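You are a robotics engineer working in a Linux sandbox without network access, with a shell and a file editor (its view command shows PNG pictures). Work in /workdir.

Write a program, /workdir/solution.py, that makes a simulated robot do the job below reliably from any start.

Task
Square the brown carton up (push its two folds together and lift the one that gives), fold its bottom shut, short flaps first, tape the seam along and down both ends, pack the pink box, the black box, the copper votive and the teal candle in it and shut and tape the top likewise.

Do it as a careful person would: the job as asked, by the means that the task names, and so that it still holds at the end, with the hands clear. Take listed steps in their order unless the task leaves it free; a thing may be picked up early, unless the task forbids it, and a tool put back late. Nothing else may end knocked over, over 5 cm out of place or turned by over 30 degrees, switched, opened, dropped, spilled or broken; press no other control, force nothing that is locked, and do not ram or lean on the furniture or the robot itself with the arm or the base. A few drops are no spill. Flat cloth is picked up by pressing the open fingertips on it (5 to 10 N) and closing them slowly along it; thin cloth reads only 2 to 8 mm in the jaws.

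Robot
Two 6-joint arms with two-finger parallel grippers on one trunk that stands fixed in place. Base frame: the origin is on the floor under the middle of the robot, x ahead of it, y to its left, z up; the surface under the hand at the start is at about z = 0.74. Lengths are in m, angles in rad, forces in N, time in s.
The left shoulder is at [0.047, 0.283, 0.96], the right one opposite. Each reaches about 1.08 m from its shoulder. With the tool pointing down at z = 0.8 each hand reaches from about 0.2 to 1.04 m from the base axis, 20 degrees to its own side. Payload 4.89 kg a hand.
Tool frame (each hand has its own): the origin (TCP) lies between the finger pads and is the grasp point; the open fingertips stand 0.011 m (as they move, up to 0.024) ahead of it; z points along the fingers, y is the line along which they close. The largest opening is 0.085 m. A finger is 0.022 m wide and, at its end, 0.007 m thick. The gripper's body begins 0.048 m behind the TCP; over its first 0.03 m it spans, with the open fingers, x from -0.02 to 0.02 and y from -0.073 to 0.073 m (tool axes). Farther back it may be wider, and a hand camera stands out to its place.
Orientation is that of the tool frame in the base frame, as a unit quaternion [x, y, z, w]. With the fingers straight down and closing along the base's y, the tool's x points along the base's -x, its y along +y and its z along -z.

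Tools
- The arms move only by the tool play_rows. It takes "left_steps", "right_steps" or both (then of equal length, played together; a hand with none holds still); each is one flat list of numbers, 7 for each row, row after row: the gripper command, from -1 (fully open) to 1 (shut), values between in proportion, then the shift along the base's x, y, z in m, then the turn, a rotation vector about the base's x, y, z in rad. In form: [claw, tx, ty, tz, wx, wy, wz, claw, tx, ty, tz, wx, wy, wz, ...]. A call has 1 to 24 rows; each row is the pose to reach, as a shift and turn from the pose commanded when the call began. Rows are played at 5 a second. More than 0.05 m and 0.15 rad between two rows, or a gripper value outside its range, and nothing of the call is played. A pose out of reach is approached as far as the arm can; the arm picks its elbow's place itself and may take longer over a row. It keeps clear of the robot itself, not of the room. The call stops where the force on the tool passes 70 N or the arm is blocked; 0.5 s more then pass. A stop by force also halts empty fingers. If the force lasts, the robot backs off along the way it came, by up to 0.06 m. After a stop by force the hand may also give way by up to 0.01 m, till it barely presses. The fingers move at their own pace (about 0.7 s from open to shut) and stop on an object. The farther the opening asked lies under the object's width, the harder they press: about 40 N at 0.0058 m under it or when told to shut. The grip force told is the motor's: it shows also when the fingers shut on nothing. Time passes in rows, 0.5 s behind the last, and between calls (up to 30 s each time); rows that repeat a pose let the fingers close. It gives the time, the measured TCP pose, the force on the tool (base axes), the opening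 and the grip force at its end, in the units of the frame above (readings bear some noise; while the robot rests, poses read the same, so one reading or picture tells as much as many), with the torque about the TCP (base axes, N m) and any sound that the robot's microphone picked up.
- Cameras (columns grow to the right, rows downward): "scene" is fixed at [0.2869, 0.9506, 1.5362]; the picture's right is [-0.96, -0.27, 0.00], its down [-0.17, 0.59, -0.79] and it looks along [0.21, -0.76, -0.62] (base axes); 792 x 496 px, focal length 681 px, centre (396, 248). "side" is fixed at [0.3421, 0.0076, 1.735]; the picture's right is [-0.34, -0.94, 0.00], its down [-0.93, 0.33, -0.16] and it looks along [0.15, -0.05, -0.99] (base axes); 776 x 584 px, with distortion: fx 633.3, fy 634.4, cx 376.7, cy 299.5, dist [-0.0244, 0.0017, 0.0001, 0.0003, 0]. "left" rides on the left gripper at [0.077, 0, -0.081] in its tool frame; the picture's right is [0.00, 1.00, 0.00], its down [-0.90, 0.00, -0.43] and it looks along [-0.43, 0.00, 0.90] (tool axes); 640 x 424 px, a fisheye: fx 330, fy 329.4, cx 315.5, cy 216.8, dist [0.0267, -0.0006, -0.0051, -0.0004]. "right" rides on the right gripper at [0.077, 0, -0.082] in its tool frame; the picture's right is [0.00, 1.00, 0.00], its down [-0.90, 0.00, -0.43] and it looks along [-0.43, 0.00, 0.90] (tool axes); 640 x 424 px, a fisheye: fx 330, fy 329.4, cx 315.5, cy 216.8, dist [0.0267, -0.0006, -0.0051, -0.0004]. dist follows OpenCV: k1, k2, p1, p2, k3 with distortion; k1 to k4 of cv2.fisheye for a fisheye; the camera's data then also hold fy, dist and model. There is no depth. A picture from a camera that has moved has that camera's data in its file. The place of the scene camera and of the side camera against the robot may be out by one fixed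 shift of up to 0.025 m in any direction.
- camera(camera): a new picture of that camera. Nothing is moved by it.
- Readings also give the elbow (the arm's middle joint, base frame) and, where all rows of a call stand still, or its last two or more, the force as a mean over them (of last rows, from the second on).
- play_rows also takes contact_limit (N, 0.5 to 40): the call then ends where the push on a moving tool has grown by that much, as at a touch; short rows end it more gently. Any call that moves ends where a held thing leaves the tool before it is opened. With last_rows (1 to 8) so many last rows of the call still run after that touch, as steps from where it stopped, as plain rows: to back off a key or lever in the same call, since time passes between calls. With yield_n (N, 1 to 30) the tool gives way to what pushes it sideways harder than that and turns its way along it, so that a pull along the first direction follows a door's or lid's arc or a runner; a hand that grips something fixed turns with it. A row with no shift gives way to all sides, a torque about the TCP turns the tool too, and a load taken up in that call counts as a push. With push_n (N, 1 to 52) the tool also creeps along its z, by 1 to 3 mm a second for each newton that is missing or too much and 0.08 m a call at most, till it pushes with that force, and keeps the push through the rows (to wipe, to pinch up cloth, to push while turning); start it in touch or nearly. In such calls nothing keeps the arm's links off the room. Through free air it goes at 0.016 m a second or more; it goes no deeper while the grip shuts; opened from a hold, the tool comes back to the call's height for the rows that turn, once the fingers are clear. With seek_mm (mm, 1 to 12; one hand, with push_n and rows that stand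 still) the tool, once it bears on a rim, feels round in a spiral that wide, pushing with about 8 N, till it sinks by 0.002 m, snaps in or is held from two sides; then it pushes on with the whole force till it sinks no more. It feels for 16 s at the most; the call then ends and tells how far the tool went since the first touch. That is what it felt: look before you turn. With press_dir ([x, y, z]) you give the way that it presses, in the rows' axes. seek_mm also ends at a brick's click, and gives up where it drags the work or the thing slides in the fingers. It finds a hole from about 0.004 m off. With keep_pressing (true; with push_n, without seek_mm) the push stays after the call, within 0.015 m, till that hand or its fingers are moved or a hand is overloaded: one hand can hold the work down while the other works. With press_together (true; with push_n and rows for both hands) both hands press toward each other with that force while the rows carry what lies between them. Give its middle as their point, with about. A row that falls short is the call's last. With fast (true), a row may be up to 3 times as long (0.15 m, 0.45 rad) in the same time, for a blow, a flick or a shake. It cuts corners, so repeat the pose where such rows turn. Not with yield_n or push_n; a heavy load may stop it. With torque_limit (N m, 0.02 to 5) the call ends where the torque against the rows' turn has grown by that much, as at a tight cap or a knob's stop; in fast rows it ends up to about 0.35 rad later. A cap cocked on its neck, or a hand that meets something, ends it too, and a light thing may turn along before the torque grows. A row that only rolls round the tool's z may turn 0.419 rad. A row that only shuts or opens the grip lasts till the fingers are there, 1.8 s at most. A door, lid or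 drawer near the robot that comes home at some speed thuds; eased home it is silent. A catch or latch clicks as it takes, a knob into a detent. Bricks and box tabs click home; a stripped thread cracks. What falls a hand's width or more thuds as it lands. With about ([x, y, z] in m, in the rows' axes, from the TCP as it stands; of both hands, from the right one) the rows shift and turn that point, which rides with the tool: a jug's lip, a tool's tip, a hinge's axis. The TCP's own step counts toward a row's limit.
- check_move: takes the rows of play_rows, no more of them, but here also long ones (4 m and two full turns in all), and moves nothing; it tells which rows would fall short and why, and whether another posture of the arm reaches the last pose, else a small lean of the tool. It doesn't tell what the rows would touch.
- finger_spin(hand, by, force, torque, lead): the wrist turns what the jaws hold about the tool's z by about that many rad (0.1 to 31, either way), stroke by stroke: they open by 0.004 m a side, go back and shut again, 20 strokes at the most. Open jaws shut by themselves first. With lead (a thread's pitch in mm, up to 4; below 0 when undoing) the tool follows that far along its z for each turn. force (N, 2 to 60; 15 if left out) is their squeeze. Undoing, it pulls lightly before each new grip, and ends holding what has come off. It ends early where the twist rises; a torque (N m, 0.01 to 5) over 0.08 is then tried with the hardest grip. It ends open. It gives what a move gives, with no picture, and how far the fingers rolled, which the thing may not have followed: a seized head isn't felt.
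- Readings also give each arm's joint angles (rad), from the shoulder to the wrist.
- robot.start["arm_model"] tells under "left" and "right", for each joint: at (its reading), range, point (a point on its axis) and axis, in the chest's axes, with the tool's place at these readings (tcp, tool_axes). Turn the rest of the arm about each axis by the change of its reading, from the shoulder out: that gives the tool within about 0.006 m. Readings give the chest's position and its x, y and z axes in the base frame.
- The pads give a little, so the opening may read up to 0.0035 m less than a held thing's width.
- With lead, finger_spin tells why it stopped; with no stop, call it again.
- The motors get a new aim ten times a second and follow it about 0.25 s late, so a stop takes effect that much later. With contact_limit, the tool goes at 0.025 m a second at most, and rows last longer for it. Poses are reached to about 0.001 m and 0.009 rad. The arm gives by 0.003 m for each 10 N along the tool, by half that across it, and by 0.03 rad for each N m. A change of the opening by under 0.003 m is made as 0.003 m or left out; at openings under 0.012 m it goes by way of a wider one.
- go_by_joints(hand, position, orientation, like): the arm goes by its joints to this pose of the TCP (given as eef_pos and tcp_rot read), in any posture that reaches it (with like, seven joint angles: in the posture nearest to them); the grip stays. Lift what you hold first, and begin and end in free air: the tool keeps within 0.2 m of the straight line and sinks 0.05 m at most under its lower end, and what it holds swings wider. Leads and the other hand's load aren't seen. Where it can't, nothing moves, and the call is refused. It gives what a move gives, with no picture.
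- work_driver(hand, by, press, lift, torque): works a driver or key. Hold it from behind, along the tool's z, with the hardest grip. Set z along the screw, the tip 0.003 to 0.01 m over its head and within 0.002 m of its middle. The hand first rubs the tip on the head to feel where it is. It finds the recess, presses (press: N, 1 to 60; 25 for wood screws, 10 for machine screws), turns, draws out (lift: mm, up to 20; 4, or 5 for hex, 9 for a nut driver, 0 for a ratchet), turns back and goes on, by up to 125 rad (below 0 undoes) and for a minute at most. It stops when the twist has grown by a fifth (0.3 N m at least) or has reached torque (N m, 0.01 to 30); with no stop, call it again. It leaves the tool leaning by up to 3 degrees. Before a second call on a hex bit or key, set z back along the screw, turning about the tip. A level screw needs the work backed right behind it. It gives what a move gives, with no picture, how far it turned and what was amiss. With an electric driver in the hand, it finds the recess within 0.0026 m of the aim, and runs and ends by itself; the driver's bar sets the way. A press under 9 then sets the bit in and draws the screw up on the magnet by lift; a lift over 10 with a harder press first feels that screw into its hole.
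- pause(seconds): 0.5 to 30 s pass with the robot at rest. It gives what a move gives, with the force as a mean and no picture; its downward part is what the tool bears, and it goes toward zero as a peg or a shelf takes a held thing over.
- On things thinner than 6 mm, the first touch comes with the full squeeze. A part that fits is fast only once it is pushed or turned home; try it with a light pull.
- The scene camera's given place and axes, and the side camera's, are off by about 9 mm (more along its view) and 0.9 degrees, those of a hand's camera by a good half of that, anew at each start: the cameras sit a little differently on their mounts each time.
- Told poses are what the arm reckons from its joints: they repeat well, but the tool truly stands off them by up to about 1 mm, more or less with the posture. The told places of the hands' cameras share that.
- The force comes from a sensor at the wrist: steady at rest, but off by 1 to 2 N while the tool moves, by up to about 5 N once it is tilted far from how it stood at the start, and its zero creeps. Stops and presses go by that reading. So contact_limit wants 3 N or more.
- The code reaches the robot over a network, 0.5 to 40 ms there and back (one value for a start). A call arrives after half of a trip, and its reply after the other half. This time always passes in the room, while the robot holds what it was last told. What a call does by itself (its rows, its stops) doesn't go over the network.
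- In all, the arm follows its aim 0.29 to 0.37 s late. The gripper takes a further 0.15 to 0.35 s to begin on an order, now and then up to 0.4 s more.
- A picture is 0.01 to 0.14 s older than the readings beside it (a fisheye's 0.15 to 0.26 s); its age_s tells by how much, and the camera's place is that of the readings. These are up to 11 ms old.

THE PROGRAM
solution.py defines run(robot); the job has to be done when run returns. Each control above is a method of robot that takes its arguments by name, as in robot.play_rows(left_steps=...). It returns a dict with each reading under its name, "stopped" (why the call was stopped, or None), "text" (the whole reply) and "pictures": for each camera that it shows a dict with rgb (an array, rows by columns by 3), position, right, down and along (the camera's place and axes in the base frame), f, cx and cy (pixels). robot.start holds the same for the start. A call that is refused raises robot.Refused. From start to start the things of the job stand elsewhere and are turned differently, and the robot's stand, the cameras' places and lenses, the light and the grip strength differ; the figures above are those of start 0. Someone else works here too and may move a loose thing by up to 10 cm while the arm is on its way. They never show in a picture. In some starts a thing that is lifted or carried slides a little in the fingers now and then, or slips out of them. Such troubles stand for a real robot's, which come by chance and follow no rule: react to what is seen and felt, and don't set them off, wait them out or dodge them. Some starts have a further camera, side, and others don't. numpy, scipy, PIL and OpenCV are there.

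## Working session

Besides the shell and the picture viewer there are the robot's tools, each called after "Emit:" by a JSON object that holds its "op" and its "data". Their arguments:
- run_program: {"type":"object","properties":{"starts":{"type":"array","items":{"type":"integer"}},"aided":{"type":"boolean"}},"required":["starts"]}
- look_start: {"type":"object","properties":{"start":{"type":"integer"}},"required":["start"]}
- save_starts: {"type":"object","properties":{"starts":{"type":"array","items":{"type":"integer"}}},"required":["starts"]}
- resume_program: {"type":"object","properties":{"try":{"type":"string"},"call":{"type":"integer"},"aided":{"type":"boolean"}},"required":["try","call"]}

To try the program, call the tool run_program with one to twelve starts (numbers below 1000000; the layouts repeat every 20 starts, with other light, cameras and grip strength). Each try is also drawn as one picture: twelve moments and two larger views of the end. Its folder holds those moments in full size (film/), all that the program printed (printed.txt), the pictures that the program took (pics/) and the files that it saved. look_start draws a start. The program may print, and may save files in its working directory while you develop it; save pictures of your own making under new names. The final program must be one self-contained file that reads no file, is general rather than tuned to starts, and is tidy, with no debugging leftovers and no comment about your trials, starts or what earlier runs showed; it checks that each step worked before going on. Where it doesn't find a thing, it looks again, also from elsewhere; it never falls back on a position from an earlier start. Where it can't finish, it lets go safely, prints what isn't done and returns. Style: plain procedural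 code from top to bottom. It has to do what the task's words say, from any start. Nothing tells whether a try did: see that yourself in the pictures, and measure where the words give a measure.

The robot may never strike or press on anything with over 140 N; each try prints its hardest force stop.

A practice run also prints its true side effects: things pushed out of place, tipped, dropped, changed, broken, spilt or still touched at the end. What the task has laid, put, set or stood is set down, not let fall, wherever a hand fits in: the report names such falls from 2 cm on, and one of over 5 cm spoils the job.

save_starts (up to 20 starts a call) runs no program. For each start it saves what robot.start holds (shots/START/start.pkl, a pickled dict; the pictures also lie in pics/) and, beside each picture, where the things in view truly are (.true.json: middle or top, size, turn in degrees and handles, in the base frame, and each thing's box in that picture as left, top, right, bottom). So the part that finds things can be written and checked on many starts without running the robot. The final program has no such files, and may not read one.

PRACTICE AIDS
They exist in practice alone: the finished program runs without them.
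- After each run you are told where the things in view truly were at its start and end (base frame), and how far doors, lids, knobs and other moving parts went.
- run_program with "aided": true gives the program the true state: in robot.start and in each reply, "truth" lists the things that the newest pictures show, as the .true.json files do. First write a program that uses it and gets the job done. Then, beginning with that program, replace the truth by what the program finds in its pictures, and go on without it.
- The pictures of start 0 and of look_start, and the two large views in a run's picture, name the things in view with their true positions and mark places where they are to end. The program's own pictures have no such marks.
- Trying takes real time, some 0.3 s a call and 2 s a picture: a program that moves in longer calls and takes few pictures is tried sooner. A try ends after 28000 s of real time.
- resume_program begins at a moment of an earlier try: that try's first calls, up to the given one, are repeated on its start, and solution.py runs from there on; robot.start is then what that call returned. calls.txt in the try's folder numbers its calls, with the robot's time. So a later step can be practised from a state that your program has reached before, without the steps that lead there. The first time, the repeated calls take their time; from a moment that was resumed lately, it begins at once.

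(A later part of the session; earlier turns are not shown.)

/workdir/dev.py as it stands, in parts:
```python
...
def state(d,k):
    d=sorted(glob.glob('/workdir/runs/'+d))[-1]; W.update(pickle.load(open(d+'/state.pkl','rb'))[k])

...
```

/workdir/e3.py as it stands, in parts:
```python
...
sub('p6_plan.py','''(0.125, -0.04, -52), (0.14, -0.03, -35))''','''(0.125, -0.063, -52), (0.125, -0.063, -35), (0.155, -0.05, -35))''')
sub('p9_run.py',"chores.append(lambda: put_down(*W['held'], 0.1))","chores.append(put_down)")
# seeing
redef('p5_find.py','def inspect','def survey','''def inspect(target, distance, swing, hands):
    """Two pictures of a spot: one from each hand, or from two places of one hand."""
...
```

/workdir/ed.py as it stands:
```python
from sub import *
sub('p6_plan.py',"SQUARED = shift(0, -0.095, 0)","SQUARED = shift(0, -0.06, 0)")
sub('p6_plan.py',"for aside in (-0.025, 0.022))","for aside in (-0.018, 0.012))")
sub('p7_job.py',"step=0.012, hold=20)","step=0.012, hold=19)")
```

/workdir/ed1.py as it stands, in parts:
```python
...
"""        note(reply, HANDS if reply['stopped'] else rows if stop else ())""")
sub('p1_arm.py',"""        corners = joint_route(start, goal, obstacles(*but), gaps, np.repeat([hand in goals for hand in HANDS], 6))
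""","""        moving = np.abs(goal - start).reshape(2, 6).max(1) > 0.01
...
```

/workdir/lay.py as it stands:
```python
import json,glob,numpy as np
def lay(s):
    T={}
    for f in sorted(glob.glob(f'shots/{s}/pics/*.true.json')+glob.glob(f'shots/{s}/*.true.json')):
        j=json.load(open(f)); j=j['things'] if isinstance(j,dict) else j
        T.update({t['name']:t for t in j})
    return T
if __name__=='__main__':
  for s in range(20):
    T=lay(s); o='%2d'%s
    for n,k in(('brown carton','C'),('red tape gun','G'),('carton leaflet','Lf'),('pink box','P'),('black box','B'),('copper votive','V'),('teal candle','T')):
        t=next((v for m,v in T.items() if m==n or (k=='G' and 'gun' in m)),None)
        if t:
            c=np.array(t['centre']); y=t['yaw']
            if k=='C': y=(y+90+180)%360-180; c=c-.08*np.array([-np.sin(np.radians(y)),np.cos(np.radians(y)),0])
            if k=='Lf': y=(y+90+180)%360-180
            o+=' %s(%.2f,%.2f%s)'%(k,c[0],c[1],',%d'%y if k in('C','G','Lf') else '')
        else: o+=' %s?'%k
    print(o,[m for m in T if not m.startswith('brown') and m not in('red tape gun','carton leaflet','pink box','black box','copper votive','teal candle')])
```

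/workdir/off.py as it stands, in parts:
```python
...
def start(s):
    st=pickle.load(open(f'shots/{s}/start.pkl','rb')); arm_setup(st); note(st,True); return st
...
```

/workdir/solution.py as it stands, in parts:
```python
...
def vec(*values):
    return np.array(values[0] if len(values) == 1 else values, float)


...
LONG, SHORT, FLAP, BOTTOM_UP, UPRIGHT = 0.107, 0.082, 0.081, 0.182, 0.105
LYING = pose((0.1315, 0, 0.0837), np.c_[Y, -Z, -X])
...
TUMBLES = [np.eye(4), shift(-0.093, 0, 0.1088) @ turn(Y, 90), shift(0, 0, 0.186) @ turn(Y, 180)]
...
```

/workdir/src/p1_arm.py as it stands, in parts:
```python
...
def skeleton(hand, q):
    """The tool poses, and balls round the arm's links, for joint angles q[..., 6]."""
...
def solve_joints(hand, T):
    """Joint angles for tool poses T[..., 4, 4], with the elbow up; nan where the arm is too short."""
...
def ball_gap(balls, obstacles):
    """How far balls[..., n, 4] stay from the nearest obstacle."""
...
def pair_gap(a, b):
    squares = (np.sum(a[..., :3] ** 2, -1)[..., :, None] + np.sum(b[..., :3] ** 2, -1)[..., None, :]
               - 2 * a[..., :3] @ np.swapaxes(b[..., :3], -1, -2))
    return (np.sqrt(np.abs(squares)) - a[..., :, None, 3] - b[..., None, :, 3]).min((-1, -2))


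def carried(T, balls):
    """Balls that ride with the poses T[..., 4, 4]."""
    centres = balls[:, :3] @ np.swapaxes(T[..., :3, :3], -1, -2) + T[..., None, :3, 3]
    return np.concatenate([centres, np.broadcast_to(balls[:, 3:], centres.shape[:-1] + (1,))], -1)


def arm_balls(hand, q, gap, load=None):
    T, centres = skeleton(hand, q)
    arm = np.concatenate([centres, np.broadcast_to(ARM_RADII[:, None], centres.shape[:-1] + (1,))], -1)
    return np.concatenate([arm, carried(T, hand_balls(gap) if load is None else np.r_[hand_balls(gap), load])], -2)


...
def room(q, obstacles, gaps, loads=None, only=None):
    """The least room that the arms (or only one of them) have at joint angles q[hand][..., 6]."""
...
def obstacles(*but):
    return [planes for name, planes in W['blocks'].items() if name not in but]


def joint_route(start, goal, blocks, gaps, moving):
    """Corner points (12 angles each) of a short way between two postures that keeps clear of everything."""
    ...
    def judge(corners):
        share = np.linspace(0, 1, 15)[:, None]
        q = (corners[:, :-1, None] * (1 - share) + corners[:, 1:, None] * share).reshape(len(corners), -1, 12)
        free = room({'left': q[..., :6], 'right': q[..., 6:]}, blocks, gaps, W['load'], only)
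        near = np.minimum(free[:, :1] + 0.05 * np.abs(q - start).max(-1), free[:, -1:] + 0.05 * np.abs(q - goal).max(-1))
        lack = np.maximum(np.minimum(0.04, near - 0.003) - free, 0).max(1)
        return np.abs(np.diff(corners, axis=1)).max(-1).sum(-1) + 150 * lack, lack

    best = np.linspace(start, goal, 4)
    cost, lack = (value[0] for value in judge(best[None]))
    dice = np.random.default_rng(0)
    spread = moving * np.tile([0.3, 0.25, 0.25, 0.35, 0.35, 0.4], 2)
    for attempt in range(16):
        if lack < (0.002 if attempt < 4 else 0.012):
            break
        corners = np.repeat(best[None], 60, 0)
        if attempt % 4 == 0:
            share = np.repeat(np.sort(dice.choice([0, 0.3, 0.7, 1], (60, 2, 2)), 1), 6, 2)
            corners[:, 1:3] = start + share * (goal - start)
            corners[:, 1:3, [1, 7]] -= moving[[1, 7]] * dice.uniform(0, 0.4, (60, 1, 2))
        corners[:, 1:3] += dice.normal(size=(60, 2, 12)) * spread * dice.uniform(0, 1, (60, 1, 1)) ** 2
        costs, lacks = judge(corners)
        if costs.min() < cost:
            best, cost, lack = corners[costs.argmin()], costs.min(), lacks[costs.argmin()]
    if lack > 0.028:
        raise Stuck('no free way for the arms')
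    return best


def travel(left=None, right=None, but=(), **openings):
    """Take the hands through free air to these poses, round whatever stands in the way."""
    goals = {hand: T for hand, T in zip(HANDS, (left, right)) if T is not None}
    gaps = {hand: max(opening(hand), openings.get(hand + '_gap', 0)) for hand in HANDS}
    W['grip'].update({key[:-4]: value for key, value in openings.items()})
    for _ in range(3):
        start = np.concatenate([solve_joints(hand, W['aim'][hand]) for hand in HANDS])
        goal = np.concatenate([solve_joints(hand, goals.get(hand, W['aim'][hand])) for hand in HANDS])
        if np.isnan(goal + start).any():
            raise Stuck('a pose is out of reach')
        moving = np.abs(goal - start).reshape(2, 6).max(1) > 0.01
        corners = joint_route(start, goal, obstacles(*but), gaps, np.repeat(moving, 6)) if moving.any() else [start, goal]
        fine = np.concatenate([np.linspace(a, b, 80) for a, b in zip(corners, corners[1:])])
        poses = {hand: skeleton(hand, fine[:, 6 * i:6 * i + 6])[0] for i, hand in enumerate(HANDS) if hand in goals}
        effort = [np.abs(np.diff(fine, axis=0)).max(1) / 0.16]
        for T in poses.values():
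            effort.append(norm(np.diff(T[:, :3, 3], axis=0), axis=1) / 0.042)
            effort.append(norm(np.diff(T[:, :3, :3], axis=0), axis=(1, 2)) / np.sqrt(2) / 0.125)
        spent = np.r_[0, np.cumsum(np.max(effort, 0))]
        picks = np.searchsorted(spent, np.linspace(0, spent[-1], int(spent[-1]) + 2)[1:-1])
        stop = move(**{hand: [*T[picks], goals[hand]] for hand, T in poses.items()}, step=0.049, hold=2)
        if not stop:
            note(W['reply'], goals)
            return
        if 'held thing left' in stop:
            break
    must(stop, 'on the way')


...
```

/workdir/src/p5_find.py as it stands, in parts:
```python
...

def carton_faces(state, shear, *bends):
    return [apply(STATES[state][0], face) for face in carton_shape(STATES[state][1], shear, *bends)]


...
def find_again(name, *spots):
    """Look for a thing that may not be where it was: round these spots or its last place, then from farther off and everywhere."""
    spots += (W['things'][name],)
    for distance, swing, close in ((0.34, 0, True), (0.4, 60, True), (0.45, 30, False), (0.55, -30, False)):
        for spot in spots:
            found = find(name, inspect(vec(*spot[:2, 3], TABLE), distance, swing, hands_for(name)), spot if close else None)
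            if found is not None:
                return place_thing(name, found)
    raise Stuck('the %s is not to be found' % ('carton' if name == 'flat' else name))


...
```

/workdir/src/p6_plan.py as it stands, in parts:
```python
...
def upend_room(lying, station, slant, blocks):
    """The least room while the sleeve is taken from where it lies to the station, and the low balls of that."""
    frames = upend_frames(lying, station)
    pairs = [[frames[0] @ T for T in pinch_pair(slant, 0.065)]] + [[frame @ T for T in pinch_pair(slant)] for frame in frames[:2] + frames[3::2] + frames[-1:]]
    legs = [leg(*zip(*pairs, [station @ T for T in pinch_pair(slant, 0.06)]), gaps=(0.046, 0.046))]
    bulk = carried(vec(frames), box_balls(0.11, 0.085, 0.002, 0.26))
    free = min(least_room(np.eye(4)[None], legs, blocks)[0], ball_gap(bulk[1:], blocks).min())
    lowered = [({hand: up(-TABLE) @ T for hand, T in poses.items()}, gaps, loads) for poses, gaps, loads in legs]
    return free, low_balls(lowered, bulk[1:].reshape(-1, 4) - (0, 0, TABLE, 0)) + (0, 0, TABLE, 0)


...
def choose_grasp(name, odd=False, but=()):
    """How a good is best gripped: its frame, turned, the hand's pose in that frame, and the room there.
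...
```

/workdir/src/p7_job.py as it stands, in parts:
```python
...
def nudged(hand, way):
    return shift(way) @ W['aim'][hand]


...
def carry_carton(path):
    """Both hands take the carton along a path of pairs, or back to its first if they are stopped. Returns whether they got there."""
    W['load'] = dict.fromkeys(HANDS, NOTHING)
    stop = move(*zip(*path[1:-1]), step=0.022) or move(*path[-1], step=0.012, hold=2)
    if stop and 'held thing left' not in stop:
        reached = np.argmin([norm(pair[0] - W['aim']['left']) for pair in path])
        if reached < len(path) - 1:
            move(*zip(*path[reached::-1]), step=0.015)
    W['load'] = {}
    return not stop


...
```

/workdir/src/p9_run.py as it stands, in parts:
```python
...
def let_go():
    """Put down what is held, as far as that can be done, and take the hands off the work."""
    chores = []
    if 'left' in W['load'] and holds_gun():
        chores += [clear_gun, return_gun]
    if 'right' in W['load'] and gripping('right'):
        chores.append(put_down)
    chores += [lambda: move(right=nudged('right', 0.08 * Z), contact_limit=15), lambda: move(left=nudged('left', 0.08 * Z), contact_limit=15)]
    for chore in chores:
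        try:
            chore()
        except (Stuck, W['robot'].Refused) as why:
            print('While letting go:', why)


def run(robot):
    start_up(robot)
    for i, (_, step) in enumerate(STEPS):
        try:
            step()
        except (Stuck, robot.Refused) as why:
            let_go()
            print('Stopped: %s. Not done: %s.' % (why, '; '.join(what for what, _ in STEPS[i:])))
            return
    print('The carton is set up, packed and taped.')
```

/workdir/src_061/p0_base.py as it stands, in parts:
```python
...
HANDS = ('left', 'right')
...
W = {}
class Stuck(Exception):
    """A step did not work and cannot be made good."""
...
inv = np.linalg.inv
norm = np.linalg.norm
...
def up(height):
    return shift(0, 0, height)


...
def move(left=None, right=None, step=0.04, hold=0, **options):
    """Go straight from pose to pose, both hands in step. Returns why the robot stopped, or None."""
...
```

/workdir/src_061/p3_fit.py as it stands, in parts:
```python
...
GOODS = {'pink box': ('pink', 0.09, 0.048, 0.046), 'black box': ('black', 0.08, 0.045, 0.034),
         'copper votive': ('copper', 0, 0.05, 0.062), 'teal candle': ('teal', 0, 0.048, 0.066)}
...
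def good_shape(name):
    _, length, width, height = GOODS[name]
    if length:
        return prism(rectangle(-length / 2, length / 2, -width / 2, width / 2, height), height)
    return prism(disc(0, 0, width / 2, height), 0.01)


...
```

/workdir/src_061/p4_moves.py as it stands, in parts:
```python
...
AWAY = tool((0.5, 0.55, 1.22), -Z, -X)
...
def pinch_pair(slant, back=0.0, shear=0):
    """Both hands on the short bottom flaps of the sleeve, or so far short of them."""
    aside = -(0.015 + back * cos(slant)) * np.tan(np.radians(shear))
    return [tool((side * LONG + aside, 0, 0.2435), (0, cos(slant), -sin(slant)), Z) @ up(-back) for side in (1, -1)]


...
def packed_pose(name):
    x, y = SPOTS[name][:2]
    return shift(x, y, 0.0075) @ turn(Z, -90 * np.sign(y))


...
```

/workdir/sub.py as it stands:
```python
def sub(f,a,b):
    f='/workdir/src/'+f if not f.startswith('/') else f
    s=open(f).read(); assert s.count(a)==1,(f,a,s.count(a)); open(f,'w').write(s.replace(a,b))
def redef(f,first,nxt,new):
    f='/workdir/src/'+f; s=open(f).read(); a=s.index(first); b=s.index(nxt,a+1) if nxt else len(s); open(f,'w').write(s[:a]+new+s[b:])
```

```bash
cd /workdir && sed -n 1,60p dev.py | cut -c1-220; cat t_h.py | head -30
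```

```text
import pickle,glob,time,json,os,sys
exec(''.join(open(f).read() for f in sorted(glob.glob('/workdir/src/p[0-9]*.py'))))
from lay import lay
class R: pass
def boot(s):
    W.clear(); r=R(); r.start=pickle.load(open(f'/workdir/shots/{s%20}/start.pkl','rb')); start_up(r)
    W['mount']={h:inv(W['at'][h])@camera_pose(r.start['pictures'][h]) for h in HANDS}
    W['askew']={h:np.eye(4) for h in HANDS}
    return r
def survey_views(s):
    if s>9: V=run_views('023_start%d'%s,range(8)); W['things']={}; W['askew']={h:np.eye(4) for h in HANDS}; W['blocks']={k:W['blocks'][k] for k in ('bench','mast','head') if k in W['blocks']}; return V,lay(s)
    boot(s); d=sorted(glob.glob(f'/workdir/runs/02[23]_start{s}'))[-1]; out=pickle.load(open(d+'/views.pkl','rb'))
    fs=[f for f in sorted(glob.glob(d+'/pics/*.png')) if '/000_' not in f]; V=[]; T=lay(s%20)
    for p,f in zip(out,fs):
        p['rgb']=cv2.imread(f)[:,:,::-1].copy(); W['at']=p['at']; V.append(make_view(p['hand'],p))
        W['mount'][p['hand']]=inv(p['at'][p['hand']])@camera_pose(p)
        t=p['truth']; T.update({x['name']:x for x in (t['things'] if isinstance(t,dict) else t)})
    return V,T
def show(ims,f='/workdir/v/a.png',cols=4,w=480):
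    ims=[cv2.resize(np.ascontiguousarray(i),(w,int(w*ims[0].shape[0]/ims[0].shape[1])),interpolation=cv2.INTER_AREA if w<=i.shape[1] else cv2.INTER_CUBIC) for i in ims]
    ims=[i if i.ndim==3 else cv2.cvtColor(i,cv2.COLOR_GRAY2RGB) for i in ims]
    ims+=[ims[0]*0]*(-len(ims)%cols)
    cv2.imwrite(f,np.vstack([np.hstack(ims[i:i+cols]) for i in range(0,len(ims),cols)])[:,:,::-1])
def u8(c,k=140): return np.clip(np.nan_to_num(c*k,nan=0),0,255).astype(np.uint8)
np.set_printoptions(suppress=True,precision=4,linewidth=200)
def draw(v,faces,im=None,col=(0,255,0)):
    im=u8(v['colours']) if im is None else im
    for f in faces:
        b=np.linspace(f,np.roll(f,-1,0),8,axis=1).reshape(-1,3); cv2.polylines(im,[np.round(project(v,b)*16).astype(np.int32)],True,col,1,cv2.LINE_AA,4)
    return im
def crop(im,uv,r): return cv2.getRectSubPix(im,(2*r,2*r),tuple(map(float,np.clip(uv,0,[639,423]))))
ar=np.arange
def truth_world(s):
    boot(s)
    for n,T in pickle.load(open('/workdir/v/world%d.pkl'%s,'rb')).items(): place_thing(n,T)
    W['gun home']=W['things']['gun']
def xy(T): return '(%.3f %.3f %.0f)'%(T[0,3],T[1,3],heading(T))

def trace(*a): print('   ',*[np.round(x,3) if isinstance(x,(float,np.ndarray,np.floating)) else x for x in a])
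def run_views(d,idx=None):
    d=sorted(glob.glob('/workdir/runs/'+d))[-1]; boot(int(d.split('start')[-1])); out=pickle.load(open(d+'/views.pkl','rb'))
    fs=[f for f in sorted(glob.glob(d+'/pics/*.png')) if '/000_' not in f][-len(out):]; V=[]
    for i,(p,f) in enumerate(zip(out,fs)):
        if (idx is not None and i not in idx) or p['hand']=='scene': continue
        p['rgb']=cv2.imread(f)[:,:,::-1].copy(); W['at']=p['at']; W['reply']=p['reply']; v=make_view(p['hand'],p); v['truth']=p['truth']; V.append(v)
        W['mount'][p['hand']]=inv(p['at'][p['hand']])@camera_pose(p); W['askew']=p['askew']; W['things']=p['things']; W['blocks']=p['blocks']
    return V
def state(d,k):
    d=sorted(glob.glob('/workdir/runs/'+d))[-1]; W.update(pickle.load(open(d+'/state.pkl','rb'))[k])

def why(frame,legs,blocks):
    for k,(poses,gaps,loads) in enumerate(legs):
        q={h:solve_joints(h,frame@T) for h,T in poses.items()}; b={h:arm_balls(h,q[h],gaps[h],loads.get(h)) for h in q}; d={}
        for h in q:
            lo,hi=W['limits'][h]; sl=np.minimum(q[h]-lo,hi-q[h]).min(0)*.3
            d[h[0]+'j%d'%np.nan_to_num(sl,nan=-1).argmin()]=np.nan_to_num(sl,nan=-1).min()
            d[h[0]+'own']=np.minimum(pair_gap(b[h][...,:5,:],b[h][...,18:,:]),pair_gap(b[h][...,9:17,:],b[h][...,23:,:])+.015).min()
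            d[h[0]+'table']=(b[h][...,2]-b[h][...,3]).min()-TABLE+.025
            for n in blocks: d[h[0]+':'+n[:7]]=ball_gap(b[h],[W['blocks'][n]]).min()
        if len(q)==2: d['pair']=pair_gap(b['left'],b['right']).min()
import glob,re,sys
for d in sorted(sum([glob.glob('runs/%s_start*'%a) for a in sys.argv[1:]],[])):
    L=[l for l in open(d+'/log.txt')]
    try: i=next(k for k,l in enumerate(L) if (m:=re.search(r' l\[\d+, -?\d+, (\d+)\].* r\[\d+, -?\d+, (\d+)\] F\[([^]]*)\]',l)) and int(m[1])<775 and int(m[2])>880)
    except StopIteration: continue
    F=lambda l,h:','.join('%d'%round(float(x)) for x in re.search(h+r'\[[^]]*\] F\[([^]]*)\]',l)[1].split(',')[1:])
    Z=lambda l:re.search(r' r\[\d+, -?\d+, (\d+)\]',l)[1]
    out=[F(L[i],' l')+'/'+F(L[i],' r')+' z'+Z(L[i])]
    for l in L[i+1:i+6]:
        if ' . l[' in l and int(Z(l))<960: out.append(F(l,' r')+('*' if 'left the' in l else '!' if 'stopped' in l else ''))
    t=next((l for l in L[i:] if 'TRUE' in l),'')
    print(d[5:].replace('_start','/'),' '.join(out),'|',' '.join(re.findall(r'[lb]w=\d+',t)))
```

```bash
cd /workdir && cat > t_r.py <<'E'
exec(open('dev.py').read())
for d in sorted(glob.glob('runs/061*')+glob.glob('runs/056*')):
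    d=d[5:]
    try: state(d,7)
    except KeyError: continue
    o=[]; t=time.time()
    for name in GOODS:
        frame,hold,free=choose_grasp(name)
        goal=up(.21)@W['things']['carton']@packed_pose(name)@hold; a=frame@hold; a=up(goal[2,3]-a[2,3])@a
        lower=good_shape(name)[0]*(1,1,.2); W['load']={'right':carried(inv(hold),np.c_[lower,np.full(len(lower),.012)])}
        s,g=(np.r_[solve_joints('left',AWAY),solve_joints('right',T)] for T in (a,goal))
        if free>0:
            gaps={'left':0,'right':.05}
            c=joint_route(s,g,obstacles(name),gaps,np.repeat([False,True],6))
            q=np.concatenate([np.linspace(x,y,30) for x,y in zip(c,c[1:])]); T=skeleton('right',q[:,6:])[0]
            o.append('%3.0f/%2.0f'%((T[:,2,3].max()-goal[2,3])*1000,room({'left':q[:,:6],'right':q[:,6:]},obstacles(name),gaps,W['load'],'right').min()*1000))
        del W['blocks'][name]
    print(d,*o,'%.1f'%(time.time()-t))
E
python3 t_r.py > v/r1.txt; python3 - <<'E'
from sub import *
sub('p1_arm.py','''        return np.abs(np.diff(corners, axis=1)).max(-1).sum(-1) + 150 * lack, lack

    best = np.linspace(start, goal, 4)
''','''        return norm(np.diff(corners, axis=1), axis=-1).sum(-1) + norm(corners - straight, axis=-1).sum(-1) / 4 + 150 * lack, lack

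    best = straight = np.linspace(start, goal, 4)
''')
sub('p1_arm.py','''        if lack < (0.002 if attempt < 4 else 0.012):
            break
        corners = np.repeat(best[None], 60, 0)
''','''        if lack < (0.002 if attempt < 4 else 0.012):
            break
        corners = np.repeat(best[None], 60, 0)
''')
sub('p1_arm.py','''        raise Stuck('no free way for the arms')
    return best
''','''        raise Stuck('no free way for the arms')
    corners = best + np.linspace(0, 1, 20)[:, None, None] * (straight - best)
    return corners[judge(corners)[0].argmin()]
''')
E
python3 t_r.py > v/r2.txt; paste v/r1.txt v/r2.txt
```

```text
056_start115 117/28 180/31 117/29  26/37 2.0	056_start115  60/30  45/31  98/28  26/37 2.1
056_start119  35/28  57/31  10/30 116/37 0.6	056_start119  35/28  25/31  10/30  12/37 0.6
056_start141  75/31 127/31  57/37  11/36 0.9	056_start141  58/31  42/31  21/37  11/36 1.1
056_start142  65/28 173/31  73/33  34/37 2.2	056_start142  65/28  44/31 149/29  34/37 2.0
056_start143   9/34 154/31   4/37 294/38 0.5	056_start143   9/34  45/31   4/37  23/38 0.7
056_start146 204/20 141/31 119/37   1/38 0.8	056_start146 174/20 113/31  97/37   1/38 1.0
056_start150 318/33 549/18  49/37  53/37 1.2	056_start150 258/33 175/18  21/37   6/37 1.0
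061_start200 208/31 167/31 259/31   3/37 0.9	061_start200 208/31  24/31 163/32   3/37 1.0
061_start203 131/33 153/31  14/31 193/37 0.8	061_start203  13/33  44/31  14/31  29/37 0.8
061_start205  20/33 131/31 113/32  19/34 1.7	061_start205   8/33  19/30  91/32  19/34 1.5
061_start207  19/33 254/31 119/29 120/37 1.7	061_start207  19/33  21/31 218/29  12/37 1.9
061_start208 127/28 147/31  42/28  57/37 0.6	061_start208 121/28  38/31  42/28  11/37 0.8
061_start209   9/33 293/30 281/37  10/37 1.5	061_start209   9/33  60/29 156/37  10/37 1.7
061_start211 157/33 255/31 187/37 314/37 1.9	061_start211   9/29  95/31  19/37 119/37 2.3
061_start213 364/30 112/31  80/34 124/37 2.1	061_start213 108/29  98/31 215/29  15/37 2.4
061_start216  28/33  55/31  27/36   7/37 0.2	061_start216  28/33  44/31  27/36   7/37 0.5
061_start218   9/34 152/32  27/37  20/38 0.2	061_start218   9/34  25/32  27/37  20/38 0.6
```

```bash
cd /workdir && python3 - <<'E'
from sub import *
redef('p1_arm.py','    best = straight = np.linspace(start, goal, 4)\n','def travel(','''    best = straight = np.linspace(start, goal, 4)
    cost, lack = (value[0] for value in judge(best[None]))
    dice = np.random.default_rng(0)
    spread = moving * np.tile([0.3, 0.25, 0.25, 0.35, 0.35, 0.4], 2)
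    for attempt in range(18 if lack > 0.002 else 0):
        if attempt > 6 and lack < 0.012:
            break
        corners = best + dice.uniform(0, 1, (60, 4, 1)) ** 2 * (straight - best) * (attempt % 2)
        if attempt % 4 == 0 and lack > 0.002:
            share = np.repeat(np.sort(dice.choice([0, 0.3, 0.7, 1], (60, 2, 2)), 1), 6, 2)
            corners[:, 1:3] = start + share * (goal - start)
            corners[:, 1:3, [1, 7]] -= moving[[1, 7]] * dice.uniform(0, 0.4, (60, 1, 2))
        corners[:, 1:3] += dice.normal(size=(60, 2, 12)) * spread * dice.uniform(0, 1, (60, 1, 1)) ** (2 + 2 * (attempt % 2))
        costs, lacks = judge(corners)
        if costs.min() < cost:
            best, cost, lack = corners[costs.argmin()], costs.min(), lacks[costs.argmin()]
    if lack > 0.028:
        raise Stuck('no free way for the arms')
    return best


''')
E
python3 t_r.py > v/r2.txt; paste v/r1.txt v/r2.txt
```

```text
056_start115 117/28 180/31 117/29  26/37 2.0	056_start115 234/28  46/31  87/28  26/37 4.4
056_start119  35/28  57/31  10/30 116/37 0.6	056_start119  35/28  25/31  10/30  11/37 2.9
056_start141  75/31 127/31  57/37  11/36 0.9	056_start141  40/32  33/31  19/37  11/36 4.2
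056_start142  65/28 173/31  73/33  34/37 2.2	056_start142 137/29  37/31 144/28  34/37 4.6
056_start143   9/34 154/31   4/37 294/38 0.5	056_start143   9/34  33/31   4/37  23/38 3.0
056_start146 204/20 141/31 119/37   1/38 0.8	056_start146 216/20  94/31  41/37   1/38 4.1
056_start150 318/33 549/18  49/37  53/37 1.2	056_start150 128/33 126/18  19/37   5/37 6.5
061_start200 208/31 167/31 259/31   3/37 0.9	061_start200 274/31  31/31 201/31   3/37 4.6
061_start203 131/33 153/31  14/31 193/37 0.8	061_start203  14/33  35/31  14/31  30/37 4.2
061_start205  20/33 131/31 113/32  19/34 1.7	061_start205   7/33 163/31  22/37  19/34 4.8
061_start207  19/33 254/31 119/29 120/37 1.7	061_start207   9/33  21/31  27/33  11/37 6.0
061_start208 127/28 147/31  42/28  57/37 0.6	061_start208 104/28  39/31  42/28   8/37 4.8
061_start209   9/33 293/30 281/37  10/37 1.5	061_start209   9/33  73/30 167/37  10/37 3.6
061_start211 157/33 255/31 187/37 314/37 1.9	061_start211 116/33 149/31  13/37  30/37 7.4
061_start213 364/30 112/31  80/34 124/37 2.1	061_start213  59/33  15/31 221/28  17/37 6.9
061_start216  28/33  55/31  27/36   7/37 0.2	061_start216  28/33  23/31  27/36   7/37 1.5
061_start218   9/34 152/32  27/37  20/38 0.2	061_start218   9/34  30/32  27/37  20/38 1.5
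```

```bash
cd /workdir && cat > t_r2.py <<'E'
exec(open('dev.py').read())
for d,name in (('061_start200','pink box'),('061_start213','copper votive'),('056_start115','pink box'),('061_start205','black box')):
    state(d,7)
    frame,hold,free=choose_grasp(name)
    goal=up(.21)@W['things']['carton']@packed_pose(name)@hold; a=frame@hold; a=up(goal[2,3]-a[2,3])@a
    lower=good_shape(name)[0]*(1,1,.2); load=carried(inv(hold),np.c_[lower,np.full(len(lower),.012)])
    s,g=(solve_joints('right',T) for T in (a,goal)); q=np.linspace(s,g,12); b=arm_balls('right',q,.05,load)
    print(d,s,g); print(' z',(skeleton('right',q)[0][:,2,3]*1000).round())
    print(' own',(np.minimum(pair_gap(b[...,:5,:],b[...,18:,:]),pair_gap(b[...,9:17,:],b[...,23:,:])+.015)*1000).round())
    for n in W['blocks']:
        gp=ball_gap(b,[W['blocks'][n]])
        if n!=name and gp.min()<.05: print(' ',n,(gp*1000).round())
E
python3 t_r2.py
```

```text
061_start200 [ 0.0728 -0.1312  2.0835  1.9802  1.6348  1.1595] [ 0.5144  0.4238  1.4359  1.8845  1.5055 -1.2075]
 z [ 997. 1002. 1006. 1009. 1011. 1012. 1012. 1011. 1009. 1006. 1002.  997.]
 own [129. 129. 130. 131. 132. 133. 133. 125. 120. 118. 119. 123.]
  head [92. 93. 91. 89. 85. 79. 72. 64. 55. 44. 32. 39.]
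  carton [80. 60. 44. 47. 46. 47. 47. 46. 44. 41. 38. 33.]
061_start213 [ 0.626  -0.3551  2.2461  2.0646  1.5885  0.1008] [0.6011 0.4617 1.3213 1.7275 1.7364 1.896 ]
 z [1014. 1025. 1033. 1040. 1044. 1046. 1046. 1044. 1040. 1033. 1025. 1014.]
 own [132. 131. 130. 129. 128. 127. 126. 125. 124. 123. 122. 119.]
  head [172. 161. 163. 146. 128. 109.  91.  73.  55.  38.  33.  46.]
  carton [75. 59. 64. 67. 68. 67. 67. 65. 61. 55. 47. 37.]
056_start115 [0.2601 0.2288 1.709  1.9873 1.6201 0.7825] [ 0.6099  0.4247  1.4341  1.882   1.5049 -1.2322]
 z [997. 997. 998. 998. 998. 998. 998. 998. 998. 998. 997. 997.]
 own [130. 131. 131. 132. 133. 132. 126. 121. 118. 118. 120. 124.]
  head [68. 64. 60. 55. 51. 46. 41. 35. 30. 33. 36. 39.]
  carton [39. 34. 35. 33. 33. 33. 33. 33. 33. 33. 33. 33.]
061_start205 [0.2629 0.7113 0.989  1.6821 1.6382 1.8343] [0.5565 0.3336 1.5733 1.8794 1.635  1.9764]
 z [988. 990. 992. 993. 994. 994. 994. 994. 993. 992. 990. 988.]
 own [128. 128. 128. 128. 128. 128. 128. 128. 128. 128. 128. 128.]
  head [128. 112.  95.  78.  69.  61.  54.  47.  41.  35.  30.  35.]
  carton [62. 36. 37. 37. 37. 38. 38. 37. 36. 35. 33. 31.]
```

```bash
cd /workdir && python3 - <<'E'
from sub import *
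sub('p1_arm.py','lack = np.maximum(np.minimum(0.04, near - 0.003) - free, 0).max(1)','lack = np.maximum(np.minimum(0.03, near - 0.003) - free, 0).max(1)')
sub('p1_arm.py','''        if attempt > 6 and lack < 0.012:''','''        if attempt > 4 and lack < 0.006:''')
sub('p1_arm.py','''    if lack > 0.028:''','''    if lack > 0.024:''')
E
python3 t_r.py > v/r2.txt; paste v/r1.txt v/r2.txt
```

```text
056_start115 117/28 180/31 117/29  26/37 2.0	056_start115   1/30   1/28  24/28  26/37 0.1
056_start119  35/28  57/31  10/30 116/37 0.6	056_start119  35/28  16/31  10/30   0/37 0.1
056_start141  75/31 127/31  57/37  11/36 0.9	056_start141   5/32   0/29   0/34  11/36 0.1
056_start142  65/28 173/31  73/33  34/37 2.2	056_start142  21/29   0/28  24/28  34/37 0.1
056_start143   9/34 154/31   4/37 294/38 0.5	056_start143   9/34   0/29   4/37   0/34 0.1
056_start146 204/20 141/31 119/37   1/38 0.8	056_start146  10/20  22/31   3/34   1/38 1.4
056_start150 318/33 549/18  49/37  53/37 1.2	056_start150  12/29  12/18   0/35   1/37 0.1
061_start200 208/31 167/31 259/31   3/37 0.9	061_start200  15/31   0/30  22/31   3/37 0.1
061_start203 131/33 153/31  14/31 193/37 0.8	061_start203   2/33   0/29  14/31   0/34 0.1
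061_start205  20/33 131/31 113/32  19/34 1.7	061_start205   0/33   6/30  11/32  19/34 0.1
061_start207  19/33 254/31 119/29 120/37 1.7	061_start207   0/33   3/31  25/29   0/36 0.1
061_start208 127/28 147/31  42/28  57/37 0.6	061_start208  16/28   1/29  42/28   0/36 0.1
061_start209   9/33 293/30 281/37  10/37 1.5	061_start209   9/33  14/28  12/29  10/37 1.3
061_start211 157/33 255/31 187/37 314/37 1.9	061_start211   9/29  24/28   0/35   8/32 0.1
061_start213 364/30 112/31  80/34 124/37 2.1	061_start213  21/29   7/31  33/28   0/36 0.1
061_start216  28/33  55/31  27/36   7/37 0.2	061_start216  28/33   3/31  27/36   7/37 0.1
061_start218   9/34 152/32  27/37  20/38 0.2	061_start218   9/34   0/30  27/37  20/38 0.1
```

```bash
cd /workdir && cat > fmt.py <<'E'
"""wrap lines longer than 130 in src/p*.py; the syntax tree must stay the same"""
import ast,glob,io,tokenize
for f in sorted(glob.glob('src/p[0-9]*.py')):
    s0=s=open(f).read(); skip=set()
    while True:
        L=s.split('\n'); n=next((i for i,l in enumerate(L) if len(l)>130 and l not in skip),None)
        if n is None: break
        st=[]; c=[]; prev=None
        for t in tokenize.generate_tokens(io.StringIO(s).readline):
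            if t.start[0]==n+1 and st and prev and prev.end[0]==n+1 and t.type not in (tokenize.NL,tokenize.NEWLINE) and t.start[1]<=130 and len(L[n])-t.start[1]+st[-1]<=130:
                k=0 if t.string=='for' else 1 if prev.string==',' else 2 if t.string in ('+','if','or','and') else None
                if k is not None: c.append((len(st)*3+k+4*(t.start[1]<50)-t.start[1]/200,t.start[1],st[-1]))
            if t.type==tokenize.OP and t.string in '([{': st.append(t.end[1])
            if t.type==tokenize.OP and t.string in ')]}': st.pop()
            prev=t
        if not c: skip.add(L[n]); print('BY HAND',f,L[n]); continue
        _,col,ind=min(c); L[n:n+1]=[L[n][:col].rstrip(),' '*ind+L[n][col:]]; print('\n'.join(L[n:n+2])); s='\n'.join(L)
    assert ast.dump(ast.parse(s))==ast.dump(ast.parse(s0)); open(f,'w').write(s)
E
python3 - <<'E'
from sub import *
sub('p5_find.py','"""Look for a thing that may not be where it was: round these spots or its last place, then from farther off and everywhere."""','"""Look for a thing that may have moved: round these spots or its last place, then from farther off and everywhere."""')
sub('p7_job.py','"""Both hands take the carton along a path of pairs, or back to its first if they are stopped. Returns whether they got there."""','"""Both hands take the carton along a path of pairs, and back if they are stopped. Returns whether they got there."""')
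sub('p6_plan.py','''    pairs = [[frames[0] @ T for T in pinch_pair(slant, 0.065)]] + [[frame @ T for T in pinch_pair(slant)] for frame in frames[:2] + frames[3::2] + frames[-1:]]
''','''    pairs = [[frames[0] @ T for T in pinch_pair(slant, 0.065)]]
    pairs += [[frame @ T for T in pinch_pair(slant)] for frame in frames[:2] + frames[3::2] + frames[-1:]]
''')
sub('p9_run.py','''    chores += [lambda: move(right=nudged('right', 0.08 * Z), contact_limit=15), lambda: move(left=nudged('left', 0.08 * Z), contact_limit=15)]
''','''    chores += [lambda hand=hand: move(**{hand: nudged(hand, 0.08 * Z)}, contact_limit=15) for hand in reversed(HANDS)]
''')
sub('p9_run.py','''        except (Stuck, W['robot'].Refused) as why:''','''        except Exception as why:''')
sub('p9_run.py','''        except (Stuck, robot.Refused) as why:''','''        except Exception as why:''')
sub('p9_run.py','def run(robot):\n','def run(robot):\n    """Do the steps in their order; each checks its own work and raises Stuck if it cannot be made good."""\n')
E
python3 fmt.py
```

```text
    body = [(0, 0, -0.085, 0.034), (0, 0, -0.12, 0.04), (-0.032, 0, -0.105, 0.027), (0.075, 0, -0.097, 0.027),
            (0.045, 0, -0.108, 0.024)]
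    W.update(robot=robot, at={}, aim={}, grip={}, load={}, heard=[], lost=np.eye(4), base={}, limits={}, mount={}, askew={},
             things={})
    xs, ys = (middle + step * np.arange(-round(half / step), round(half / step) + 1)
              for middle, half in ((x, half_x), (y, half_y)))
        picks = [np.flatnonzero(rim(view, placed, apply(near, points), ways @ near[:3, :3].T, outs @ near[:3, :3].T)[2])
                 for view in views]
                inner, outer = (sample(tone(view, kind), project(view, origins + (points + s * inset * outs)[pick] @ axes))
                                for s in (-1, 1))
    return (prism(rectangle(-0.1315, 0.1315, -0.182, 0.022, 0.012), 0.009)
            + prism(rectangle(-0.1315, 0.1315, 0, 0.182, 0.0035), 0.0035)
        faces.append(vec([crease + s * (width + 0.001) * along - z * Z
                          for s, z in ((-1, 0), (1, 0), (1, top), (-1, top))]) @ skew)
    return [shift(0.046, -0.018, 0) @ touching(*on_flap(-X, hinge, bend, 0.061), lean(7, -Y), Y, WIDE)
            for bend in (15, 30, 45, 60, 75, 94)]
    path = [shift(0.06, 0.0335, 0) @ touching(*on_flap(-Y, hinge, bend, 0.0485), lean(20, X), -X, 0.06)
            for bend in range(0, 91, 15)]
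STATES = {'lying': (LYING, BOTTOM_UP, 0, 3), 'sleeve': (np.eye(4), BOTTOM_UP, 0, 8),
          'bottom shut': (np.eye(4), BOTTOM_UP, 90, 0.5),
          'top shut': (np.eye(4), UPRIGHT, 90, 0.5), 'bottom sprung': (np.eye(4), BOTTOM_UP, 45, 2),
          'top sprung': (np.eye(4), UPRIGHT, 45, 2)}
    balls = np.concatenate([bulk] + [carried(T, hand_balls(gaps[hand])).reshape(-1, 4) for poses, gaps, _ in legs
                                     for hand, T in poses.items()])
    second = [taping_pose(hinge, *at) for at in ((-0.04, 0.012, -5), (0.09, 0.012, -52), (0.125, -0.056, -52),
                                                 (0.125, -0.056, -35), (0.155, -0.05, -35))]
    return splays + [leg(right=[up(h) @ packed_pose(name) @ good_grip(name) for h in (0, 0.2)], gaps=(0, 0.055))
                     for name in GOODS]
    return max(((*upend_room(lying, station, slant, blocks), slant) for slant in (45, 50, 56, 64)),
               key=lambda found: min(found[0], 0.02))
    frames = vec([pose(place) @ turn(Z, heading(flat) + spin) for place in grid(*flat[:2, 3], 0.16, 0.14, 0.02)
                  for spin in range(-32, 33, 8)])
        free, balls = min((best_upending(frame @ SQUARED @ shift(0, aside, 0), station, fixed)[:2] for aside in (-0.018, 0.012)),
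                          key=lambda found: found[0])
    return least_room(frames, [leg([hand, hand @ up(-0.06), up(0.05) @ hand @ up(-0.06), up(0.17) @ hand], gaps=(0.06, 0))],
                      obstacles('gun'))
        hands = vec([tip(apply(gun, HUB), lean(tilt, way), turn(Z, spin)[:3, 0]) for tilt in (10, 25)
                     for spin in range(0, 360, 30)])
    ends = carried(frames,
                   vec([(side * max(length - width, 0) / 2, 0, 0.01, width * (0.65 if length else 0.5)) for side in (1, -1)]))
    work = np.concatenate([W['work']] + [carried(np.matmul(*choose_grasp(other, True, ['carton', name])[:2]),
                                                 hand_balls(GOODS[other][2] + 0.014))
    return frames[np.argmax(np.where(least > 0.002, least - 0.01 * norm(frames[:, :3, 3] - W['things'][name][:3, 3], axis=1),
                                     -1))]
    must(move(*[[blend(flat, place, share) @ T for share in np.linspace(0.2, 1, 5)] for T in pressing], step=0.008, hold=1),
         'sliding the carton')
        hover, near, tight = (tumble_path(k, start, up(0.001) @ W['station'], W['spread'], gap)[0]
                              for gap in (0.03, 0.012, -0.002))
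        must(move(*[[nudged(hand, SIDE[hand] * out * across + height * Z)
                     for out, height in ((0.01, 0), (0.03, 0), (0.05, 0.08))] for hand in HANDS],
    must(move(right=[up(0.02) @ W['aim']['right'], up(0.02) @ straddle[0], straddle[0]], step=0.02, hold=2),
         'opening over the near flap')
    roll((near, 0.004, 15, twist), (near, 0.012, 14, 1), (near + 0.003, 0.02, 10), (near + 0.011, 0.027, 4),
         (near + 0.023, 0.027, 0))
    for x, pitch, sink in ((-0.07, -3, 0), (-0.04, -5, 0), (0.02, -5, 0), (0.06, -20, 0.001), (0.075, -35, 0.0025),
                           (0.09, -50, 0.0025)):
    must(move(left=[nudged('left', 0.03 * out + 0.01 * Z), nudged('left', 0.045 * out + 0.085 * Z)], step=0.015),
         'leaving the tape')
```

```bash
cd /workdir && python3 - <<'E'
from sub import *
redef('p5_find.py',"STATES = {",'def carton_faces','''STATES = {
    'lying': (LYING, BOTTOM_UP, 0, 3),
    'sleeve': (np.eye(4), BOTTOM_UP, 0, 8),
    'bottom shut': (np.eye(4), BOTTOM_UP, 90, 0.5),
    'bottom sprung': (np.eye(4), BOTTOM_UP, 45, 2),
    'on end': (TUMBLES[1], BOTTOM_UP, 90, 0.5),
    'open': (np.eye(4), UPRIGHT, 0, 8),
    'splayed': (np.eye(4), UPRIGHT, -22, 8),
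    'top shut': (np.eye(4), UPRIGHT, 90, 0.5),
    'top sprung': (np.eye(4), UPRIGHT, 45, 2),
}


''')
sub('p6_plan.py','''    return frames[np.argmax(np.where(least > 0.002, least - 0.01 * norm(frames[:, :3, 3] - W['things'][name][:3, 3], axis=1),
                                     -1))]
''','''    distance = norm(frames[:, :3, 3] - W['things'][name][:3, 3], axis=1)
    return frames[np.argmax(np.where(least > 0.002, least - 0.01 * distance, -1))]
''')
sub('p6_plan.py','''    ends = carried(frames,
                   vec([(side * max(length - width, 0) / 2, 0, 0.01, width * (0.65 if length else 0.5)) for side in (1, -1)]))
''','''    half, radius = max(length - width, 0) / 2, width * (0.65 if length else 0.5)
    ends = carried(frames, vec((half, 0, 0.01, radius), (-half, 0, 0.01, radius)))
''')
sub('p1_arm.py','''    W.update(robot=robot, at={}, aim={}, grip={}, load={}, heard=[], lost=np.eye(4), base={}, limits={}, mount={}, askew={},
             things={})
''','''    W.update(robot=robot, heard=[], lost=np.eye(4))
    W.update({key: {} for key in ('at', 'aim', 'grip', 'load', 'base', 'limits', 'mount', 'askew', 'things')})
''')
E
./mk final && python3 -c "import solution" && grep -c trace solution.py; wc solution.py; grep -n '#' solution.py | cut -c1-170; cp solution.py v/final_a.py
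```

```text
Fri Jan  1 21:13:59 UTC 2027
0
 2023 12260 95368 solution.py
17:# What the program knows: the last readings, what it has commanded, and where things are.
25:# ---------------------------------------------------------------- poses
113:# ---------------------------------------------------------------- talking to the robot
197:# ---------------------------------------------------------------- the arms and the room they need
400:# ---------------------------------------------------------------- the hand cameras
510:# ---------------------------------------------------------------- finding things by their outlines
522:# How much a pixel looks like each kind of thing, from its log red/green, log blue/green and log brightness.
685:# ---------------------------------------------------------------- the things
687:# Half the carton's length and width between its walls' middles, the flaps' length, and the height of the
688:# long flaps' hinges when it stands on its open top flaps and when it stands on its shut bottom.
692:# name: (tone, length (0 if round), width, height)
763:# ---------------------------------------------------------------- the hands' paths, in the carton's own frame
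764:# x runs along the seam, y to the left and z up from the table. A path is a list of (left, right) tool poses.
896:# The taped carton's frame as it stands bottom up, lies on its end and stands upright, and where it is squeezed.
935:# ---------------------------------------------------------------- finding the things
937:# For each hand's camera: where it is, the spot of the table that it looks at, and the side of its picture's foot.
943:# name: tone, shape, the faces to search by, step, yaws, inset, and the least score and share of outline that will do
999:# state: the carton's own frame in its frame on the table, its upper hinges' height, its upper flaps' bend and how sure that is
1146:# ---------------------------------------------------------------- choosing where to work
1431:# ---------------------------------------------------------------- feeling the way
1478:# ---------------------------------------------------------------- the goods
1570:# ---------------------------------------------------------------- squaring the carton up
1653:# ---------------------------------------------------------------- turning the carton
1717:# ---------------------------------------------------------------- shutting and taping
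1941:# ---------------------------------------------------------------- packing
1984:# ---------------------------------------------------------------- the job
```

```bash
cd /workdir && EXP=e_w2.py ./mk 9
```

```text
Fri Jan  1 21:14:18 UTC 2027
```

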